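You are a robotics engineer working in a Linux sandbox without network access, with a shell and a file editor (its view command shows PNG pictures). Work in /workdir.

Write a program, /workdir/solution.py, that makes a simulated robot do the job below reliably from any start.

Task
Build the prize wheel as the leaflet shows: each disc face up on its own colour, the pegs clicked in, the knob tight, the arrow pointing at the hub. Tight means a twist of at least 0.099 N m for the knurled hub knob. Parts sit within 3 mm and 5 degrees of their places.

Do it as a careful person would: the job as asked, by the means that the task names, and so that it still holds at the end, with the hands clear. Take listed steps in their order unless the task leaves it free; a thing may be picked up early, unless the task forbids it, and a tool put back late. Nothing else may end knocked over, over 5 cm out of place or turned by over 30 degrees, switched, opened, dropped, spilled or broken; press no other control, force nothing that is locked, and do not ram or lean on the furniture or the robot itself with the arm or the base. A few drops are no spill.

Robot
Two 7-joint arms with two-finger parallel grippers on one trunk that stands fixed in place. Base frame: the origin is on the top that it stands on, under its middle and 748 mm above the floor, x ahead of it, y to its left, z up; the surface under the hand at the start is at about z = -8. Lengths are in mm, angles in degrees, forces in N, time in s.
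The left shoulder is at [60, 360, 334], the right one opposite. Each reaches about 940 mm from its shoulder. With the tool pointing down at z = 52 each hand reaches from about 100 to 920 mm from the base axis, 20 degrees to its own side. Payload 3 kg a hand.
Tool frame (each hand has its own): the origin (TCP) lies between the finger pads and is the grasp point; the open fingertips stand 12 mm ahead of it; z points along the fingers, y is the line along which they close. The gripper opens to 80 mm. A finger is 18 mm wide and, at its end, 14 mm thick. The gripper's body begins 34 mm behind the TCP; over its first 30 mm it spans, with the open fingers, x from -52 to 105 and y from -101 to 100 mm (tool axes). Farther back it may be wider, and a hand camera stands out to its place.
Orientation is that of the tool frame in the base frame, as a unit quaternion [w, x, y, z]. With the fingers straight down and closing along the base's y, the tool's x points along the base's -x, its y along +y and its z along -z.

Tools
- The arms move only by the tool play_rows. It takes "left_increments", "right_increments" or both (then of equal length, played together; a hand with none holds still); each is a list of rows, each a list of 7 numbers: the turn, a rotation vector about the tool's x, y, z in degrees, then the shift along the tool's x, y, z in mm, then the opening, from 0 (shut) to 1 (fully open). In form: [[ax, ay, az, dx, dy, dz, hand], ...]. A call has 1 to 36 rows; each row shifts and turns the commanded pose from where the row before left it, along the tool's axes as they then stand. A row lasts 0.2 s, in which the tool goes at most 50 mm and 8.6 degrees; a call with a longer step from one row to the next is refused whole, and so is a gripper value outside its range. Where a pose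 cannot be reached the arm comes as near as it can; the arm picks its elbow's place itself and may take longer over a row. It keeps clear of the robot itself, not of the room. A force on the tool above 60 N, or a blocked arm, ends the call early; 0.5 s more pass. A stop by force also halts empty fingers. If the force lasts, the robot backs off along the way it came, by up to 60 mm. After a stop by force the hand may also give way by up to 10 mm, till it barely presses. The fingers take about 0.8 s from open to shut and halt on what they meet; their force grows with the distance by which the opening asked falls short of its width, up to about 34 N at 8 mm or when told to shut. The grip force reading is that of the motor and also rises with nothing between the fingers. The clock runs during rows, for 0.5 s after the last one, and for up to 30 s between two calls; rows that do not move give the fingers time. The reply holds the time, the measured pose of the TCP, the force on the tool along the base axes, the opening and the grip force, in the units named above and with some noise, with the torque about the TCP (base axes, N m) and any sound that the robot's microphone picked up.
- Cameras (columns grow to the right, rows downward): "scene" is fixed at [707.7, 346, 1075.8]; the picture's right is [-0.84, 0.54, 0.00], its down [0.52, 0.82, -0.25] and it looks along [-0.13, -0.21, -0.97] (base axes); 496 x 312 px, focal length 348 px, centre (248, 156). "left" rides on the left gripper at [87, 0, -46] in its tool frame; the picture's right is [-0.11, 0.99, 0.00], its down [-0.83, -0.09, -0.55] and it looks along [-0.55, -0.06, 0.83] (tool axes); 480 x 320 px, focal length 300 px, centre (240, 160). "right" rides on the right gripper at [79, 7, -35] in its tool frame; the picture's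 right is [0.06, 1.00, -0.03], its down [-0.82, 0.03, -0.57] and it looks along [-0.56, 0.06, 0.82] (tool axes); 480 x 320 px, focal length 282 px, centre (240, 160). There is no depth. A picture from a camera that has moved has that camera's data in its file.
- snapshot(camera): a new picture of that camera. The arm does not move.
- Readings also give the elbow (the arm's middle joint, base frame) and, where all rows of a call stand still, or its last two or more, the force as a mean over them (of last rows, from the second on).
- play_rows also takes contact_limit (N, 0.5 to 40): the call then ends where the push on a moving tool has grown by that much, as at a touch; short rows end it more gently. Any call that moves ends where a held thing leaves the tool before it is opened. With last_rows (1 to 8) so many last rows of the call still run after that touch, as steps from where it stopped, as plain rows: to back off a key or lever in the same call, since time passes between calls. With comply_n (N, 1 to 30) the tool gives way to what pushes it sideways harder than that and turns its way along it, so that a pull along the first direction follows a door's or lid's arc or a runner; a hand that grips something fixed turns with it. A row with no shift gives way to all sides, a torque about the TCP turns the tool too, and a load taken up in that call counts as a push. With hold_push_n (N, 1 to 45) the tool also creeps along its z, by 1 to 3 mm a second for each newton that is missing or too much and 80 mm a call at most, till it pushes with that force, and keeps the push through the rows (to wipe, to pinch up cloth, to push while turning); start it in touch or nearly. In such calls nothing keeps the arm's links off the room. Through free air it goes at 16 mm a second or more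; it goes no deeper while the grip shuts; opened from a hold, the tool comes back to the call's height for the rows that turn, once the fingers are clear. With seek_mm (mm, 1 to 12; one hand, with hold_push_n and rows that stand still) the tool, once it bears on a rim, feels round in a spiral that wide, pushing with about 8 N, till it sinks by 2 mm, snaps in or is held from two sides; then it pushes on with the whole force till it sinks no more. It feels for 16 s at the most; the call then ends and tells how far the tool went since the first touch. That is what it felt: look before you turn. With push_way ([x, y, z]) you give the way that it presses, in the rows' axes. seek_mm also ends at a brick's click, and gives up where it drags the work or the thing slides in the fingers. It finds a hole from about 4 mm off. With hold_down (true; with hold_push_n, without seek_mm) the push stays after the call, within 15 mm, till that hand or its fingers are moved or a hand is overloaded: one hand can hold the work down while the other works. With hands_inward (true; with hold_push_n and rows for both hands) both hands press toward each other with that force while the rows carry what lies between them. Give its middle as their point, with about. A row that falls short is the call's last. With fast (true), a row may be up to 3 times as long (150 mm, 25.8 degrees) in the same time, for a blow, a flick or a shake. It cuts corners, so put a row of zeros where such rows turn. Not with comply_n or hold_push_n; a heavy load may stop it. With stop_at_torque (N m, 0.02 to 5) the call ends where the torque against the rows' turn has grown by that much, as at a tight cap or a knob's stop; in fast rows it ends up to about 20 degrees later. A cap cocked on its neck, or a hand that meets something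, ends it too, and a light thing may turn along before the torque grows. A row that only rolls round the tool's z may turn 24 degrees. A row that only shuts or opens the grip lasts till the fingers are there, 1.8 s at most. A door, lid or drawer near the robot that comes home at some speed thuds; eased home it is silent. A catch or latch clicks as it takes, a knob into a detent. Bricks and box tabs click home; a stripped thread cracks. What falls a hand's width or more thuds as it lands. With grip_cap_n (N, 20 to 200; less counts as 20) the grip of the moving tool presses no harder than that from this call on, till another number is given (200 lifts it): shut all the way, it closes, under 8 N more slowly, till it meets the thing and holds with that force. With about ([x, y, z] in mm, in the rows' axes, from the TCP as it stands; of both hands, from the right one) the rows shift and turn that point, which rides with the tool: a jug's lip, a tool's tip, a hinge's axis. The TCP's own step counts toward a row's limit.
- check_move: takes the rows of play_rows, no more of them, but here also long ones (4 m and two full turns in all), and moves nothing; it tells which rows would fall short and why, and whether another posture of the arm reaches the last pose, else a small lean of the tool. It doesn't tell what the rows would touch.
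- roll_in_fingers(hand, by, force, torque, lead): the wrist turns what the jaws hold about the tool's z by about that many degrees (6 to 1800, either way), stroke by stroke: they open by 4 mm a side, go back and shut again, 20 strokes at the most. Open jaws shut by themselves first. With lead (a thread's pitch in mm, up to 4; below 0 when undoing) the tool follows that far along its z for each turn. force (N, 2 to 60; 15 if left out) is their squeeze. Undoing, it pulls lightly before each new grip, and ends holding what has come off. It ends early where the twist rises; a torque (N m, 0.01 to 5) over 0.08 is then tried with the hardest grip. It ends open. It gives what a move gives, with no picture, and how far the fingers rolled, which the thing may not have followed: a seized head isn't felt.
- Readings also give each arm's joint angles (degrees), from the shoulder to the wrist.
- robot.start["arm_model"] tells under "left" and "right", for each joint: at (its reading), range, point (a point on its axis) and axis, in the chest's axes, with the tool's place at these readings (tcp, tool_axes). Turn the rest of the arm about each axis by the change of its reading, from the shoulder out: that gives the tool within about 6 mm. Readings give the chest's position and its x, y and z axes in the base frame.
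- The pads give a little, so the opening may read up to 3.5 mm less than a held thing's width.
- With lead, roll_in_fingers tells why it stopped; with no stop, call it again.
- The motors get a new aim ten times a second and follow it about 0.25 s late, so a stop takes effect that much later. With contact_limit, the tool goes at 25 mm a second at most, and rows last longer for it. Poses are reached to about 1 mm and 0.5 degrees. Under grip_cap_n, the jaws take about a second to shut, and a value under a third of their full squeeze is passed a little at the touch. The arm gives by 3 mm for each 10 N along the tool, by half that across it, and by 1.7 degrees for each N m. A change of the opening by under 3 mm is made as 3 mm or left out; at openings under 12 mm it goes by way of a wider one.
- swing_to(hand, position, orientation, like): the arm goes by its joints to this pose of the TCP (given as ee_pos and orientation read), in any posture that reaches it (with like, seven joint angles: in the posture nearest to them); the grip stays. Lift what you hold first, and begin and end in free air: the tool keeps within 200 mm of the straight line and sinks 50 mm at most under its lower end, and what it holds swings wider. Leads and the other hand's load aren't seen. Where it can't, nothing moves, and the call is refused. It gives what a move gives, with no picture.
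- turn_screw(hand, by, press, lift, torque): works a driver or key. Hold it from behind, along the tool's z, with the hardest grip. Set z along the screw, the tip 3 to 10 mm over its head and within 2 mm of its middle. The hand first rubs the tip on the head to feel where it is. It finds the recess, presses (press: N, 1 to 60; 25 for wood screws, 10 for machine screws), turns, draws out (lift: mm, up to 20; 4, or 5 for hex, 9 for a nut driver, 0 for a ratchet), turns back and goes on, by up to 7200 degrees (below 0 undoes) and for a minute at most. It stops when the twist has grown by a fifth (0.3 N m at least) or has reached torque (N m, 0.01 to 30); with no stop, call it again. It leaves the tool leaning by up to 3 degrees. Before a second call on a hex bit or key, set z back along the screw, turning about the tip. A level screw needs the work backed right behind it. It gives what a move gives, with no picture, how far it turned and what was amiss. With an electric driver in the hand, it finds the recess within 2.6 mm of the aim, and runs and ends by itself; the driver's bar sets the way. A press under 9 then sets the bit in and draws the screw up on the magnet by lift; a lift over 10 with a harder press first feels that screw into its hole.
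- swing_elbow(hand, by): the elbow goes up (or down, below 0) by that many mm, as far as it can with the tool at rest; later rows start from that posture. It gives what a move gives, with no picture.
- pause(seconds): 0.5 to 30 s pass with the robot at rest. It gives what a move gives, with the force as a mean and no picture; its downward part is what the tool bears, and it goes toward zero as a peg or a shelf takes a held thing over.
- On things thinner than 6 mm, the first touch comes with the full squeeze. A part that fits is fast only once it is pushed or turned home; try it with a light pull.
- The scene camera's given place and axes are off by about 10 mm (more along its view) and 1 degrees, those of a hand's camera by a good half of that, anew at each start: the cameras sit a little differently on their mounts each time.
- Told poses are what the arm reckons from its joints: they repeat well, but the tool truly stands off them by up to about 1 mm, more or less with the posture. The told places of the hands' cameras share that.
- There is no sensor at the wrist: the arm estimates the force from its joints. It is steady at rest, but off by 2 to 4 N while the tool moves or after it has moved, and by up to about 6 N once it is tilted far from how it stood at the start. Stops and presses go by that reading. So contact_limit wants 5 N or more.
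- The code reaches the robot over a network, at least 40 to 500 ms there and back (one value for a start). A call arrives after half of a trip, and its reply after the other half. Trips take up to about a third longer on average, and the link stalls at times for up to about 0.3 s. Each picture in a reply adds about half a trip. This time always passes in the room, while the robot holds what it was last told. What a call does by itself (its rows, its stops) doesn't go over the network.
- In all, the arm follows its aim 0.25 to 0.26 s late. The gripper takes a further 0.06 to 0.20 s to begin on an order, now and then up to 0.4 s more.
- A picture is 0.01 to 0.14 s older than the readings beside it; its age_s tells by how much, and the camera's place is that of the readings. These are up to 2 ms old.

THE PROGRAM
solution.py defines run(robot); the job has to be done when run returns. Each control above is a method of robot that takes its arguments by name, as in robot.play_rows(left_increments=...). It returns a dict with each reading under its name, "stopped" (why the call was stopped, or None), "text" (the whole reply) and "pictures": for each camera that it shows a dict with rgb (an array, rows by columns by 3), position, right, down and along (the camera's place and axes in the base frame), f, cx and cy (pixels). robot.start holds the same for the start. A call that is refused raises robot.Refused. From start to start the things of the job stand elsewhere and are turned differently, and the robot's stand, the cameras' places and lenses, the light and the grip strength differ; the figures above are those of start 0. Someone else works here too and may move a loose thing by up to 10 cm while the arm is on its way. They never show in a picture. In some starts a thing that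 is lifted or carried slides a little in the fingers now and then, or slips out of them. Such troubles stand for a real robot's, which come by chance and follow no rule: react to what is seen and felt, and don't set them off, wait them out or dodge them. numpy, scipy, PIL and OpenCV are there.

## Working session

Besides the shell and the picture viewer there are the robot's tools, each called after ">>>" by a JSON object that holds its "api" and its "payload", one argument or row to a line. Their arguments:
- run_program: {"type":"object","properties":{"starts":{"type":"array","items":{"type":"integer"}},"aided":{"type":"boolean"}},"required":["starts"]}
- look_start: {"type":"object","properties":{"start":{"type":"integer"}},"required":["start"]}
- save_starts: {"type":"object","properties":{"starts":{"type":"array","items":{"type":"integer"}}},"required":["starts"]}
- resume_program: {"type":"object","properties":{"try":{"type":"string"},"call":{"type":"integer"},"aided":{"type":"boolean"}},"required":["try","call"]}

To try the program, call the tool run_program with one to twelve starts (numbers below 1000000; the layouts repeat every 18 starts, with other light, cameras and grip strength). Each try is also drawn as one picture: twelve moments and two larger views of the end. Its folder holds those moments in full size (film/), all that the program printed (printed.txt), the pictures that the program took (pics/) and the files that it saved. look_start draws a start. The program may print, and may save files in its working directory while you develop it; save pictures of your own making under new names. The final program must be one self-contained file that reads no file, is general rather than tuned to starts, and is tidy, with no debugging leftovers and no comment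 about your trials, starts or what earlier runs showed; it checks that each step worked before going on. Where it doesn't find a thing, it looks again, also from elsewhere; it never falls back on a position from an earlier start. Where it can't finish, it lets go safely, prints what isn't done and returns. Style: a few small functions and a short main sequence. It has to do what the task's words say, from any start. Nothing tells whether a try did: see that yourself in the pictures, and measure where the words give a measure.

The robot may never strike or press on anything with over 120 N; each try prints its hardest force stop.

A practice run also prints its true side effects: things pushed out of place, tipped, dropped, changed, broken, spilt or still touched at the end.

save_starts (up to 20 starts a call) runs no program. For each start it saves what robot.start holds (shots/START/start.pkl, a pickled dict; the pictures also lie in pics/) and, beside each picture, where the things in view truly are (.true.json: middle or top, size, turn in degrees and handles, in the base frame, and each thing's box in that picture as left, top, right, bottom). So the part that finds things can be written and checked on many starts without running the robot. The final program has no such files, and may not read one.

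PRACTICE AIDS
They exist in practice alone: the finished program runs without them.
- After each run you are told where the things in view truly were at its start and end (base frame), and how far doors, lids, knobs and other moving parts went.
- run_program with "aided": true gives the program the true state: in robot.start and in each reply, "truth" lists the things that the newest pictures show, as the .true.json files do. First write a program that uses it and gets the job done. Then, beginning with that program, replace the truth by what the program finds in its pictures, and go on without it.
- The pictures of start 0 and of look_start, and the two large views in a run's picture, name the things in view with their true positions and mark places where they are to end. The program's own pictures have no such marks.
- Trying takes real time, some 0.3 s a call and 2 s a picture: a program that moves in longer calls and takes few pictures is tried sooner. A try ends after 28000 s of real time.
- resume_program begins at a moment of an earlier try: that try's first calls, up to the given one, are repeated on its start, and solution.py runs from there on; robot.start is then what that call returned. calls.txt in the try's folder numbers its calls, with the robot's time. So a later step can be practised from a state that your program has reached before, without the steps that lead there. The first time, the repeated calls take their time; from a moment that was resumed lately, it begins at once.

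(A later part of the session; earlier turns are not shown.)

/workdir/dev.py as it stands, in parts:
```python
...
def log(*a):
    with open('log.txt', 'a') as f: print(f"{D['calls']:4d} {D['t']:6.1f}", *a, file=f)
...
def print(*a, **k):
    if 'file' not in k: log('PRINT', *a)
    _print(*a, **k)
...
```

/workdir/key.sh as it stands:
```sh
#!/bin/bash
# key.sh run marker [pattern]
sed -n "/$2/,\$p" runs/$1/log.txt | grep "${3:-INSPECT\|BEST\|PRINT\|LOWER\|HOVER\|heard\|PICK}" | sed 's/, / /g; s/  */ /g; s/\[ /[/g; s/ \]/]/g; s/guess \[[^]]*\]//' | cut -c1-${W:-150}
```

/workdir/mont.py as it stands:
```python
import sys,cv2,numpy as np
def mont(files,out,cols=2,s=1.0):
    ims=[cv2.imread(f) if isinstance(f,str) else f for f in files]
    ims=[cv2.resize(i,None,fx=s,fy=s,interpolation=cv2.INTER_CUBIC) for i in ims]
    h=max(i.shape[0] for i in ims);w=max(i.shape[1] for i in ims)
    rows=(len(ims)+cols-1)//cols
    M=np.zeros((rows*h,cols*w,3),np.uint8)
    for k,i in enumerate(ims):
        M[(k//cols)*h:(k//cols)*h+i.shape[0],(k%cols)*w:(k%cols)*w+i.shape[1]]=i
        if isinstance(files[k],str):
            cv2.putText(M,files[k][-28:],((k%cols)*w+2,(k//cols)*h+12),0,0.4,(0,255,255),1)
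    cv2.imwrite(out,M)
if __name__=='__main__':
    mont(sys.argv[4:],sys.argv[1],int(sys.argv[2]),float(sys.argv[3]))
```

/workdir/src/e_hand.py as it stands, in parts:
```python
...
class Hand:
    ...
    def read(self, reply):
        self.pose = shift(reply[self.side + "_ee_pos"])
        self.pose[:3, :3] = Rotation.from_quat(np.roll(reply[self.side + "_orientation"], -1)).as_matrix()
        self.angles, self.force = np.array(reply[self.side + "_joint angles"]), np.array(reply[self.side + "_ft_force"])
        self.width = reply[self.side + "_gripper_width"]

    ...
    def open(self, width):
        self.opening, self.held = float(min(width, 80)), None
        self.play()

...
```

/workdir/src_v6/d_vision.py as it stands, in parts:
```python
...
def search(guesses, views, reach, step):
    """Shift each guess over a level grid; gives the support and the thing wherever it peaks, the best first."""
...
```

View /workdir/runs/034_start65/film.png

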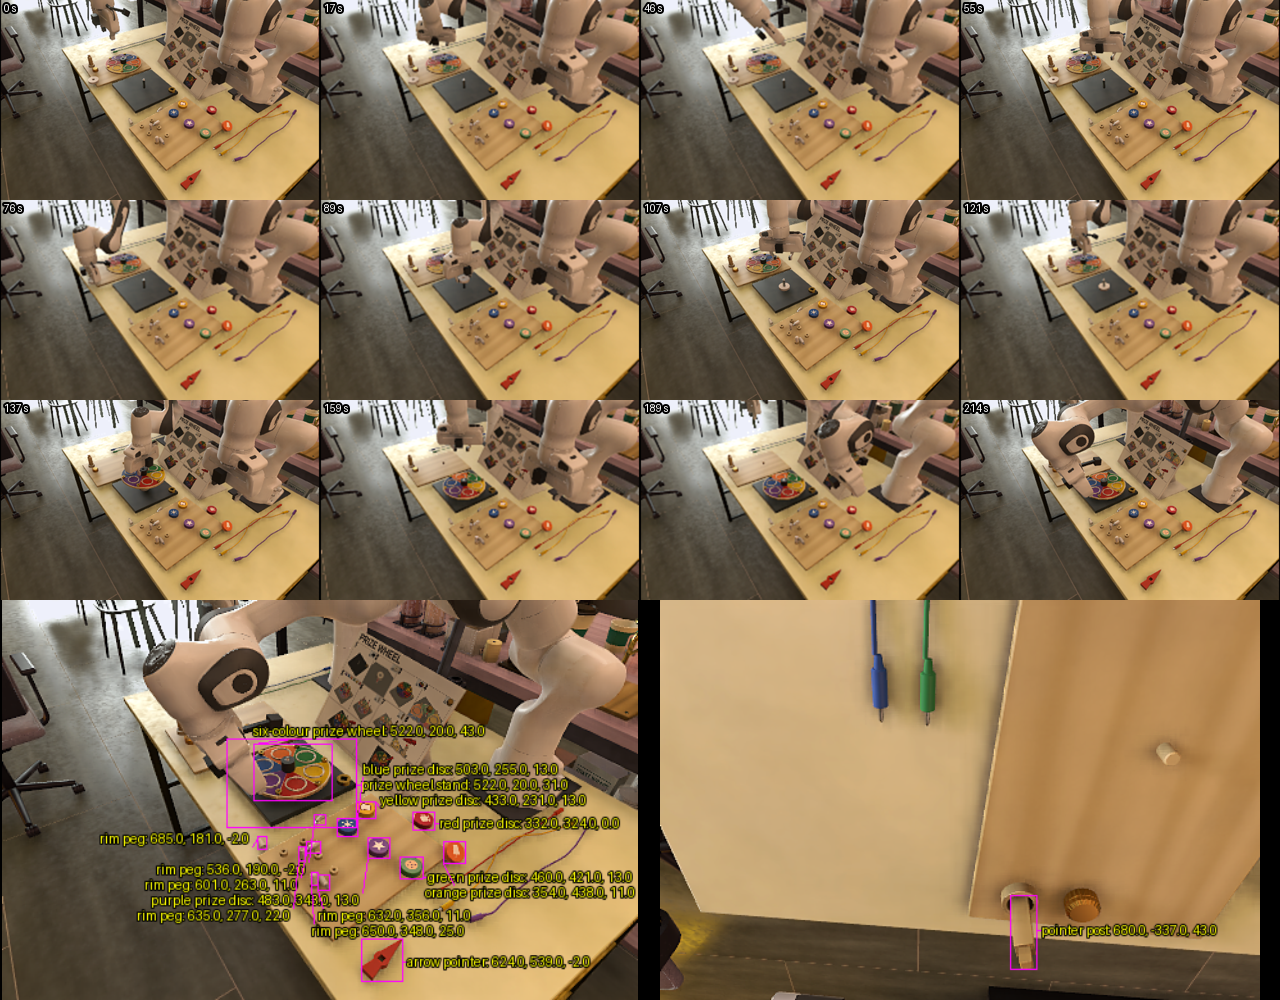

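```bash
cd /workdir; cat > t58.py <<'E'
from on import *
import re
for run in sorted(glob.glob('runs/034_*')):
    L=open(run+'/log.txt').read().split('\n'); size=float(re.search(r'size (\S+)',''.join(L)).group(1))
    for i,l in enumerate(L):
        if 'VIEW_WHEEL' in l: wz=float(re.search(r'\[([^]]*)\]',l).group(1).split()[2])
        if 'press_head.move' in l:
            j=max(k for k in range(i) if 'lower.feel_to' in L[k]); z=lambda l:float(re.search(r'\[([^]]*)\]',l).group(1).split(',')[2])-wz-34.4*size-12
            F=lambda l:re.search(r'F \[([^]]*)\]',l).group(1).split(',')[2]
            fl=max(k for k in range(i) if 'let_go.move' in L[k])
            print(run[-2:],L[i].split()[0],L[fl+1][12:40],'|',L[j+1][12:24],f'touch {z(L[j]):.1f} end {z(L[i-1]):.1f}','snap' if any('snap' in x for x in L[j:i]) else '-',max(float(F(x)) for x in L[j:i] if ' F ' in x))
E
./py t58.py; W=140 ./key.sh 034_start67 'post_stands' 'INSPECT\|BEST\|PICK\|HOVER\|LOWER\|PRINT\|seek\|seat\.\|VIEW_F\|grip.open' | head -32;  tail -8 runs/034_start67/log.txt | cut -c1-150
```

```text
59 403 FAULT unclicked  | LOWER 0.8 of touch 4.0 end -1.5 snap 24.0
60 430 FAULT unclicked  | LOWER -0.0 o touch 4.9 end 4.0 - 49.1
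61 448 FAULT unclicked snap | LOWER -0.1 o touch -0.0 end -1.3 - 51.2
62 463 FAULT unclicked  | LOWER -3.2 o touch 5.9 end -1.8 snap 37.5
63 423 FAULT unclicked snap | LOWER 0.3 of touch -0.4 end -2.3 - 49.0
66 389 FAULT unclicked  | LOWER 0.2 of touch 4.5 end -1.3 snap 21.6
67 409 FAULT unclicked snap | LOWER 0.3 of touch -0.3 end -0.8 - 49.4
68 443 FAULT unclicked  | LOWER -1.3 o touch 3.8 end -2.0 snap 21.2
69 393 FAULT unclicked snap | LOWER -1.0 o touch -1.3 end -2.0 - 48.3
70 428 FAULT unclicked snap | LOWER -0.9 o touch -0.5 end -1.7 - 50.4
 668 1256.9 VIEW_FIXTURE post's socket [417.6 191.4 8.8] tilt 0[([234.0 234.0 73.0] [-9.0 64.0])]
 672 1264.6 INSPECT  0.28 -> post [624.9 -325.4 3.1] tilt 0 ERR [0.9 -0.4 0.2] true tilt 0 pointe c 0.28
 672 1264.6 BEST_GRIP [624.9 -325.4 53.9] x [-1. 0. -0.] open 30 crowd 0.1 z [0. -0. -1.]
 679 1276.4 r grip.open 1 [625.0 -326.1 54.2] F [-0.5 0.5 0.4] w 15.6 q [7 123 -8 27 9] 
 680 1277.7 PICK held [0.1 0. 51.1] [-0.3 180. 0.2]
 682 1282.1 HOVER goal [418.2 193.2 60.3] x [0.5 -0.9 0.] crowd 0.1 held [0.3 0.6 51.1] post [419.6 191.8 52.1] tilt 0 ERR [-1.6 2.8 15.2] t
 686 1286.9 LOWER 24.5 off [-1.1 5.7]
 687 1288.1 r seat.feel_to 10 [417.2 199.0 84.8] F [-1.6 1.1 -0.2] w 14.4 q [33 99 -33 46 -44] {'stopped': 'TOUCH'}
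 688 1305.3 r seat.seek 7 [417.5 198.9 84.7] F [-4.9 6.0 4.8] w 14.4 q [33 100 -32 45 -43] {'the righ': '[0.3 -0.5 0.1]'}
 689 1306.5 r seat.feel_to 10 [417.6 198.7 84.8] F [-0.5 0.7 -1.5] w 14.4 q [33 100 -32 45 -44] {'stopped': 'TOUCH'}
 690 1323.8 r seat.seek 7 [411.1 194.6 80.4] F [2.2 6.8 5.4] w 14.2 q [32 102 -33 42 -42] {'the righ': '[-6.3 -4.4 -4.3]'}
 690 1323.8 PRINT Mishap: the post did not go home
 701 1345.8 VIEW_FIXTURE post's socket [415. 191.4 8.8] tilt 0[([234.0 234.0 73.0] [-9.0 64.0])]
 703 1348.4 HOVER goal [415. 191.7 60.3] x [-0.9 -0.5 0.] crowd 0.2 held [0.2 0.1 51.1] post [415.3 190.8 55.] tilt 0 ERR [0.3 0.7 18.1] tru
 707 1353.1 LOWER 18.2 off [0. 0.6]
 708 1354.4 r seat.feel_to 8 [415.2 192.4 78.5] F [-0.2 0.3 -1.2] w 14.2 q [-7 102 7 40 22] {'stopped': 'TOUCH'}
 709 1371.6 r seat.seek 7 [415.3 192.8 78.4] F [-3.2 -4.0 5.8] w 14.2 q [-6 102 6 40 23] {'the righ': '[0.2 0.5 0.0]'}
 710 1372.8 r seat.feel_to 8 [415.4 193.3 78.4] F [-0.7 0.2 -2.0] w 14.2 q [-6 101 6 41 23] {'stopped': 'TOUCH'}
 711 1390.1 r seat.seek 7 [412.7 192.6 76.5] F [-5.6 0.2 7.5] w 14.2 q [-5 102 6 40 23] {'the righ': '[-2.9 -0.4 -2.1]'}
 712 1391.0 PRINT Mishap: the post did not go home
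 721 1407.6 VIEW_FIXTURE post's socket [414.2 192.4 8.8] tilt 0[([234.0 234.0 73.0] [-9.0 64.0])]
 723 1413.0 HOVER goal [414.3 192.7 60.3] x [0.9 0.5 0.] crowd 0.2 held [-0.6 -0. 51.1] post [413.6 192.1 55.] tilt 0 ERR [0.6 1.2 16.1] tru
 727 1417.8 LOWER 15.9 off [-0.2 -0.3]
 728 1419.0 r seat.feel_to 7 [414.0 192.5 76.2] F [-1.0 2.6 -0.8] w 14.2 q [12 102 -12 39 -146] {'stopped': 'TOUCH'}
 729 1436.3 r seat.seek 7 [414.1 192.2 76.1] F [-1.9 2.7 3.0] w 14.2 q [14 102 -14 39 -144] {'the righ': '[0.2 -0.4 -0.1]'}
 730 1437.5 r seat.feel_to 7 [413.9 191.9 76.1] F [-2.3 2.9 -1.7] w 14.2 q [14 102 -14 39 -145] {'stopped': 'TOUCH'}
 731 1454.8 r seat.seek 7 [413.1 189.1 75.2] F [6.5 0.8 4.9] w 14.2 q [16 103 -17 39 -145] {'the righ': '[-0.9 -3.1 -1.0]'}
 731 1454.8 PRINT Mishap: the post did not go home
 740 1469.7 VIEW_FIXTURE post's socket [409.9 187.7 8.8] tilt 0[([234.0 234.0 73.0] [-9.0 64.0])]
 742 1472.5 HOVER goal [410.4 186.7 60.3] x [0.5 -0.8 0.] crowd 0.1 held [-0.9 0.1 51.1] post [409.7 188.5 54.9] tilt 0 ERR [0.7 0.5 15.] tr
 746 1477.2 LOWER 14.8 off [0.6 0.1]
 747 1478.5 r seat.feel_to 6 [410.8 186.8 75.1] F [-0.7 1.0 -1.9] w 14.2 q [4 104 -5 38 -62] {'stopped': 'TOUCH'}
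 827 1753.0    r seat.seek 7 [405.6, 187.4, 77.9] F [-2.5, -1.4, 6.9] w 14.2 q [-23 104  23  40 102] {'the righ': '[0.3, 0.4, -0.1]'}
 828 1754.2    r seat.feel_to 8 [406.1, 187.3, 77.9] F [0.1, 1.4, -0.8] w 14.2 q [-23 104  22  41 101] {'stopped': 'TOUCH'}
 829 1771.4    r seat.seek 7 [406.5, 187.3, 76.8] F [2.6, 1.8, 7.5] w 14.2 q [-22 104  22  39 103] {'the righ': '[0.4, -0.1, -1.1]'}
 830 1772.3    r ease_off.move 1 [406.2, 187.3, 76.8] F [3.3, 3.3, 3.2] w 14.2 q [-22 104  22  39 103] 
 830 1772.3 PRINT Mishap: the post did not go home
 831 1773.5    r recover.move 2 [403.2, 185.6, 104.4] F [-0.4, 1.9, -2.0] w 14.2 q [-23 105  20  42 104] 
 831 1773.5 PRINT Not done: post, arrow, disc, peg
 831 1773.5 PRINT end 1773.5 calls 831 pics 194
```

```bash
cd /workdir && wc -l src/*.py && cat src/a_geom.py src/b_kin.py src/c_parts.py
```

```text
  168 src/a_geom.py
   47 src/b_kin.py
  184 src/c_parts.py
  282 src/d_vision.py
  187 src/e_hand.py
  227 src/f_bench.py
  206 src/g_skills.py
  339 src/h_steps.py
 1640 total
import contextlib
import functools
import itertools
from dataclasses import dataclass, replace

import cv2
import numpy as np
from scipy import ndimage
from scipy.optimize import linear_sum_assignment, minimize
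from scipy.spatial.transform import Rotation

X, Y, Z = np.eye(3)


class Mishap(Exception):
    """Something went wrong that another try may put right."""


class Slip(Mishap):
    """The held thing left its place between the fingers."""


def expect(condition, otherwise):
    if not condition:
        raise Mishap(otherwise)


# ---------------------------------------------------------------- geometry

def unit(v):
    return v / (np.linalg.norm(v, axis=-1, keepdims=True) + 1e-12)


def shift(*offset):
    """Poses are 4 x 4 matrices; this one only shifts."""
    pose = np.eye(4)
    pose[:3, 3] = np.hstack(offset)
    return pose


def turn(degrees):
    """The pose that only turns, by a rotation vector."""
    pose = np.eye(4)
    pose[:3, :3] = cv2.Rodrigues(np.radians(np.asarray(degrees, float)))[0]
    return pose


def turn_of(pose):
    return Rotation.from_matrix(pose[:3, :3]).as_rotvec(degrees=True)


def inverse(pose):
    return np.linalg.inv(pose)


def moved(pose, points):
    return np.asarray(points) @ pose[:3, :3].T + pose[:3, 3]


def polar(radius, degrees):
    angle = np.radians(degrees)
    return np.stack([radius * np.cos(angle), radius * np.sin(angle)], -1)


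def bearing_of(v):
    return np.degrees(np.arctan2(v[1], v[0]))


def wrapped(degrees):
    return (degrees + 180) % 360 - 180


def at_height(xy, z):
    xy = np.asarray(xy, float)
    return np.concatenate([xy, 0 * xy[..., :1] + z], -1)


class Circle:
    def __init__(self, radius, centre=(0, 0)):
        self.radius, self.centre = radius, np.array(centre, float)

    def distance(self, xy):
        return np.hypot(xy[..., 0] - self.centre[0], xy[..., 1] - self.centre[1]) - self.radius

    def rim(self, gap):
        """Points round the outline, and the outward normals there."""
        normal = polar(1, np.linspace(0, 360, int(2 * np.pi * self.radius / gap) + 2, endpoint=False))
        return self.centre + self.radius * normal, normal

    def corners(self, eye):
        """Where an upright wall on this outline shows an upright edge to the eye."""
        away = eye - self.centre
        spread = np.degrees(np.arccos(min(1, self.radius / (np.linalg.norm(away) + 1e-9))))
        normal = polar(1, bearing_of(away) + np.array([-spread, spread]))
        return self.centre + self.radius * normal, normal


class Polygon:
    def __init__(self, points):
        self.points = np.array(points, float)
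        self.sides = np.roll(self.points, -1, 0) - self.points
        self.normals = unit(self.sides)[:, ::-1] * [1, -1]

    def distance(self, xy):
        x, y = xy[..., :1] - self.points[:, 0], xy[..., 1:] - self.points[:, 1]
        dx, dy = self.sides.T
        along = np.clip((x * dx + y * dy) / (dx ** 2 + dy ** 2), 0, 1)
        gap = np.sqrt(((x - along * dx) ** 2 + (y - along * dy) ** 2).min(-1))
        crossings = (((y >= 0) != (y >= dy)) & ((x * dy - y * dx) * dy < 0)).sum(-1)
        return np.where(crossings % 2, -gap, gap)

    def rim(self, gap):
        ends = np.r_[0, np.cumsum(np.linalg.norm(self.sides, axis=1))]
        place = np.interp(np.arange(gap / 2, ends[-1], gap), ends, np.arange(len(ends)))
        side = place.astype(int)
        return self.points[side] + (place - side)[:, None] * self.sides[side], self.normals[side]

    def corners(self, eye):
        before = np.roll(self.normals, 1, 0)
        sharp = (before * self.normals).sum(1) < .3
        return self.points[sharp], unit(before + self.normals)[sharp]


def square(side):
    return rectangle(-side / 2, side / 2, -side / 2, side / 2)


def rectangle(x0, x1, y0, y1):
    return Polygon([(x0, y0), (x1, y0), (x1, y1), (x0, y1)])


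class Prism:
    """An upright piece of a part: an outline, maybe with a hole, between two heights.

    Its edges are looked for in pictures at points a gap apart; with no gap, they are not.
    Rough edges serve to find a thing, but not to measure it.
    """

    def __init__(self, outline, foot, top, hole=None, gap=None, rough=False):
        self.outline, self.foot, self.top, self.hole, self.gap, self.rough = outline, foot, top, hole, gap, rough

    def distance(self, points):
        flat = self.outline.distance(points[..., :2])
        if self.hole:
            flat = np.maximum(flat, -self.hole.distance(points[..., :2]))
        tall = np.maximum(self.foot - points[..., 2], points[..., 2] - self.top)
        return np.where(np.minimum(flat, tall) > 0, np.hypot(flat, tall), np.maximum(flat, tall))

    def skin(self, gap=6):
        """Points on its walls."""
        xy = np.vstack([self.outline.rim(gap)[0], self.outline.corners(1e3 * X[:2])[0]])
        heights = np.linspace(self.foot, self.top, int(self.top - self.foot) // 20 + 2)
        return np.vstack([at_height(xy, z) for z in heights])

    def edges(self, eye):
        """Rows of point, tangent, outward direction and whether it is a contour to the eye."""
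        rows = []
        for outline, sign in [(self.outline, 1)] + [(self.hole, -1)] * bool(self.hole):
            xy, normal = outline.rim(self.gap)
            wall_seen = ((eye[:2] - xy) * normal).sum(1) * sign > 0
            for z, up in (self.top, 1), (self.foot, -1):
                contour = wall_seen != ((eye[2] - z) * up > 0)
                rows.append(np.column_stack([at_height(xy, z), at_height(normal[:, ::-1] * [-1, 1], 0),
                                             at_height(sign * normal, up), contour]))
        heights = np.arange(self.foot + self.gap / 2, self.top, self.gap)
        for xy, normal in zip(*self.outline.corners(eye[:2])):
            rows.append(np.reshape([[*xy, z, 0, 0, 1, *normal, 0, True] for z in heights], (-1, 10)))
        return np.vstack(rows)


MARGIN = np.array([6, 6, 6, 4, 6, 6, 12])


class Joints:
    """One arm's kinematics, from the model that the robot gives."""

    def __init__(self, model, chest):
        self.zero = np.array(model["at"])
        self.low, self.high = np.array(model["range"]).T
        self.points = moved(chest, model["point"])
        self.axes = unit(np.array(model["axis"]) @ chest[:3, :3].T)
        self.tool = chest @ shift(model["tcp"])
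        self.tool[:3, :3] = chest[:3, :3] @ Rotation.from_matrix(np.transpose(model["tool_axes"])).as_matrix()

    def forward(self, angles):
        """The tool's pose, and each joint's place and axis."""
        pose, points, axes = np.eye(4), [], []
        for point, axis, angle in zip(self.points, self.axes, angles - self.zero):
            points.append(moved(pose, point))
            axes.append(pose[:3, :3] @ axis)
            step = turn(axis * angle)
            step[:3, 3] = point - step[:3, :3] @ point
            pose = pose @ step
        return pose @ self.tool, np.array(points), np.array(axes)

    def solve(self, goal, angles):
        """Joint angles near the given ones that reach the goal with the elbow up, or None."""
        angles = np.array(angles, float)
        for step in range(40):
            pose, points, axes = self.forward(angles)
            error = np.r_[(goal - pose)[:3, 3] / 5, turn_of(goal @ inverse(pose))]
            if step > 3 and np.linalg.norm(error) < .1:
                return angles
            jacobian = np.c_[np.radians(np.cross(axes, pose[:3, 3] - points)) / 5, axes].T
            pull = np.clip(angles, self.low + 2 * MARGIN, self.high - 2 * MARGIN) - angles
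            pull[2] -= .3 * angles[2] * (step < 12)
            change = pull + np.linalg.solve(jacobian.T @ jacobian + 1e-3 * np.eye(7), jacobian.T @ (error - jacobian @ pull))
            angles = np.clip(angles + change / max(1, abs(change).max() / 25), self.low + MARGIN, self.high - MARGIN)
        return None

    def strain(self, angles):
        """A cost that grows as joints near their limits and as the elbow swings aside."""
        if abs(angles[4]) > 110:
            return np.inf
        return 4 * np.exp(-np.minimum(angles - self.low, self.high - angles) / MARGIN).sum() + abs(angles[2]) / 30


# ---------------------------------------------------------------- the kit

DOWN = turn(180 * Y)


def colour(rgb):
    soft = 120 * np.log(rgb + 20)
    return 3 * soft - 2 * soft.mean(-1, keepdims=True)


def whiteness(rgb):
    return rgb.min(-1, keepdims=True)


def darkness(rgb):
    return -rgb.max(-1, keepdims=True)


def shade(rgb):
    return np.log(rgb.sum(-1, keepdims=True) + 30)


def brassiness(rgb):
    return 150 * (rgb[..., :1] - rgb[..., 2:]) / (rgb[..., :1] + rgb[..., 2:] + 15)


def redness(rgb):
    return 150 * (rgb[..., :1] - rgb[..., 1:2]) / (rgb[..., :1] + rgb[..., 1:2] + 15)


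def spun(step, full=360):
    return [turn(Z * angle) for angle in np.arange(0, full, step)]


def from_above(height, step=15, leans=(0,)):
    """Poses of the tool round an upright axis; leaning ones are raised so that the fingers reach no lower."""
    return [pose @ shift(0, 0, height + min(3, abs(lean) / 8)) @ turn(Y * lean) @ DOWN for pose in spun(step) for lean in leans]


def on_side(radius, middle, step):
    """Poses of a part that lies with its axis level."""
    return [shift(0, 0, radius) @ pose @ turn(90 * Y) @ shift(0, 0, -middle) for pose in spun(step)]


@dataclass(eq=False)
class Part:
    """A kind of thing at its nominal size.

    rests are the poses in which it can lie on a level top, falls those in which it may land besides. tone turns
    a picture into one in which the part's outline shows: a single channel in which the part is the brighter side, or colours.
    sure is the certainty from which a find counts. grips are the tool's poses that take it, across width.
    Its colour is either pale or within hues.
    """
    name: str
    prisms: list
    rests: list = (np.eye(4),)
    tone: callable = colour
    sure: float = .2
    grips: list = ()
    width: float = 0
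    falls: list = ()
    pale: bool = False
    hues: tuple = (-180, 180)

    def __post_init__(self):
        self.skin = np.vstack([prism.skin() for prism in self.prisms])
        shown = np.vstack([prism.skin() for prism in self.prisms if prism.gap])
        self.middle = (shown.min(0) + shown.max(0)) / 2
        self.radius = np.linalg.norm(self.skin, axis=1).max()


@dataclass(eq=False)
class Thing:
    """A part where it is. load holds the things that sit on it; score tells how surely it was found."""
    part: Part
    pose: np.ndarray
    size: float = 1
    load: tuple = ()
    hue: float = 0
    score: float = 0
    face_down: bool = False

    @property
    def place(self):
        return self.pose[:3, 3]

    @property
    def middle(self):
        return self.at(self.part.middle)

    @property
    def skin(self):
        return self.at(self.part.skin)

    @property
    def tilt(self):
        return np.degrees(np.arccos(np.clip(self.pose[2, 2], -1, 1)))

    @property
    def lying(self):
        return abs(self.tilt - 90) < (50 if self.part in RODS else 30)

    def at(self, points):
        return moved(self.pose, self.size * np.asarray(points))

    def frame(self, pose):
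        return self.pose @ shift((self.size - 1) * pose[:3, 3]) @ pose

    def fitting(self, part, pose):
        """A thing that sits on this one at the given pose."""
        return Thing(part, self.frame(pose), self.size)

    def local(self, points):
        return (points - self.place) @ self.pose[:3, :3] / self.size

    def after(self, motion):
        return replace(self, pose=motion @ self.pose, load=tuple(thing.after(motion) for thing in self.load))

    def flipped(self):
        return replace(self, pose=self.frame(shift(2 * self.part.middle * Z) @ DOWN))

    def tipped(self, angles):
        """Turned round its middle, about the x and y axes."""
        return self.after(shift(self.middle) @ turn(at_height(angles, 0)) @ shift(-self.middle))

    def twisted(self, yaws):
        return [self.after(self.pose @ turn(Z * yaw) @ inverse(self.pose)) for yaw in yaws]

    def distance(self, points):
        local = self.local(points)
        own = [self.size * prism.distance(local) for prism in self.part.prisms]
        return np.min(own + [thing.distance(points) for thing in self.load], 0)

    def edges(self, eye, fine):
        """The rows of Prism.edges that can be seen from there."""
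        prisms = [prism for prism in self.part.prisms if prism.rough and not fine]
        prisms = prisms or [prism for prism in self.part.prisms if prism.gap and not prism.rough]
        rows = np.vstack([prism.edges(self.local(eye)) for prism in prisms])
        if self.part.tone is not colour:
            rows = rows[rows[:, 9] > 0]
        points = self.at(rows[:, :3])[:, None]
        rays = points + unit(eye - points) * np.geomspace(.6, 50, 14)[:, None]
        return rows[self.distance(rays).min(1) > -.1]


RINGS = polar(64, np.arange(0, 360, 60))
SOCKETS = polar(94, np.arange(30, 360, 60))
SPOKE = rectangle(20, 85, -.8, .8).points
CORNER = np.array([98., 98.])
ARROW_SIDE = np.vstack([(54.5, .3), polar(13, np.linspace(46, 142, 6)), (-35.7, 13)])

STAND = Part("stand", [Prism(square(240), -18, 0, gap=8), Prism(Circle(6), 0, 57), Prism(Circle(17, CORNER), 0, 12)],
             [shift(0, 0, 18) @ pose for pose in spun(2.5, 90)], darkness)
SPINDLE = Part("spindle", [Prism(Circle(6), 13, 48, gap=2), Prism(Circle(3.7), 48, 57, gap=1)], sure=.15)
MORTISE = Part("post's socket", [Prism(Circle(17), 0, 12, square(16.6), gap=2)], spun(10, 90))
BOARD = Part("board", [Prism(rectangle(-160, 160, -120, 120), 0, 12, gap=10)], spun(2, 180), sure=.1)
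HOLDER = Part("peg holder", [Prism(Circle(8.5), 0, 8.6, Circle(3.5), gap=2)])
WHEEL = Part("wheel", [Prism(Circle(105), -8, 0), Prism(Circle(17), 0, 28), Prism(Circle(103.8), -.01, 0, Circle(100.9), gap=6)]
             + [Prism(Circle(25.7, xy), 0, 4, Circle(22.7, xy), gap=7, rough=True) for xy in RINGS]
             + [Prism(Circle(7.2, xy), 0, 8.4) for xy in SOCKETS]
             + [Prism(Polygon(SPOKE @ polar(1, angle + np.array([0, 90]))), -.01, 0, gap=5) for angle in range(30, 360, 60)],
             [shift(0, 0, 8) @ pose for pose in spun(5, 60)], whiteness, .25, from_above(20), 34,
             [way @ shift(100 * X) @ turn(Y * tilt) @ shift(-105, 0, 8) @ pose for tilt in (10, 22) for way in spun(45) for pose in spun(7.5, 60)])
BEARING = Part("bearing", [Prism(Circle(27), 0, 12, Circle(6.4), gap=3)], sure=.3,
               grips=from_above(15), width=54, falls=on_side(27, 6, 24), pale=True)
KNOB = Part("knob", [Prism(Circle(15.7), 0, 14, gap=2), Prism(Circle(12.6), 14, 17)], tone=brassiness, sure=.27,
            grips=from_above(14.5), width=31.4, falls=[shift(0, 0, 17) @ DOWN] + on_side(15.7, 7, 24), hues=(8, 55))
DISC = Part("disc", [Prism(Circle(21.8), 0, 14.5, gap=3)], sure=.3,
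            grips=from_above(17.5, 15, range(0, 49, 12)), width=43.6, falls=on_side(21.8, 7, 24))
PEG = Part("peg", [Prism(Circle(6), -9, 16, gap=1.6), Prism(Circle(2.5), -16.6, -9, gap=1.2)],
           [shift(0, 0, 17.3), shift(0, 0, 17) @ DOWN] + on_side(6, 0, 15),
           grips=from_above(13), width=12, pale=True)
POST = Part("post", [Prism(square(16), 0, 60, gap=4), Prism(square(10), 60, 74, gap=2.5)],
            spun(10, 90), sure=.18, grips=from_above(52, 90), width=16, falls=on_side(8, 37, 8), hues=(8, 45))
ARROW = Part("arrow", [Prism(Polygon(np.vstack([ARROW_SIDE, ARROW_SIDE[::-1] * [1, -1]])), 0, 12, square(10.5), gap=3.5)],
             spun(10), redness, width=26, hues=(-12, 12),
             grips=[spot @ grip for spot in (np.eye(4), turn(20 * Z), turn(-20 * Z), shift(31, 0, 2), shift(-30, 0, 2))
                    for grip in from_above(14, 180, range(0, 49, 12))])

RODS = PEG, POST
SEATS = {DISC: [shift(xy, 0) for xy in RINGS], PEG: [turn(Z * bearing_of(xy)) @ shift(94, 0, 17.4) for xy in SOCKETS]}
KNOB_SEAT, POST_SEAT, ARROW_SEAT = shift(0, 0, 28.7), shift(0, 0, .5), shift(0, 0, 60)
```

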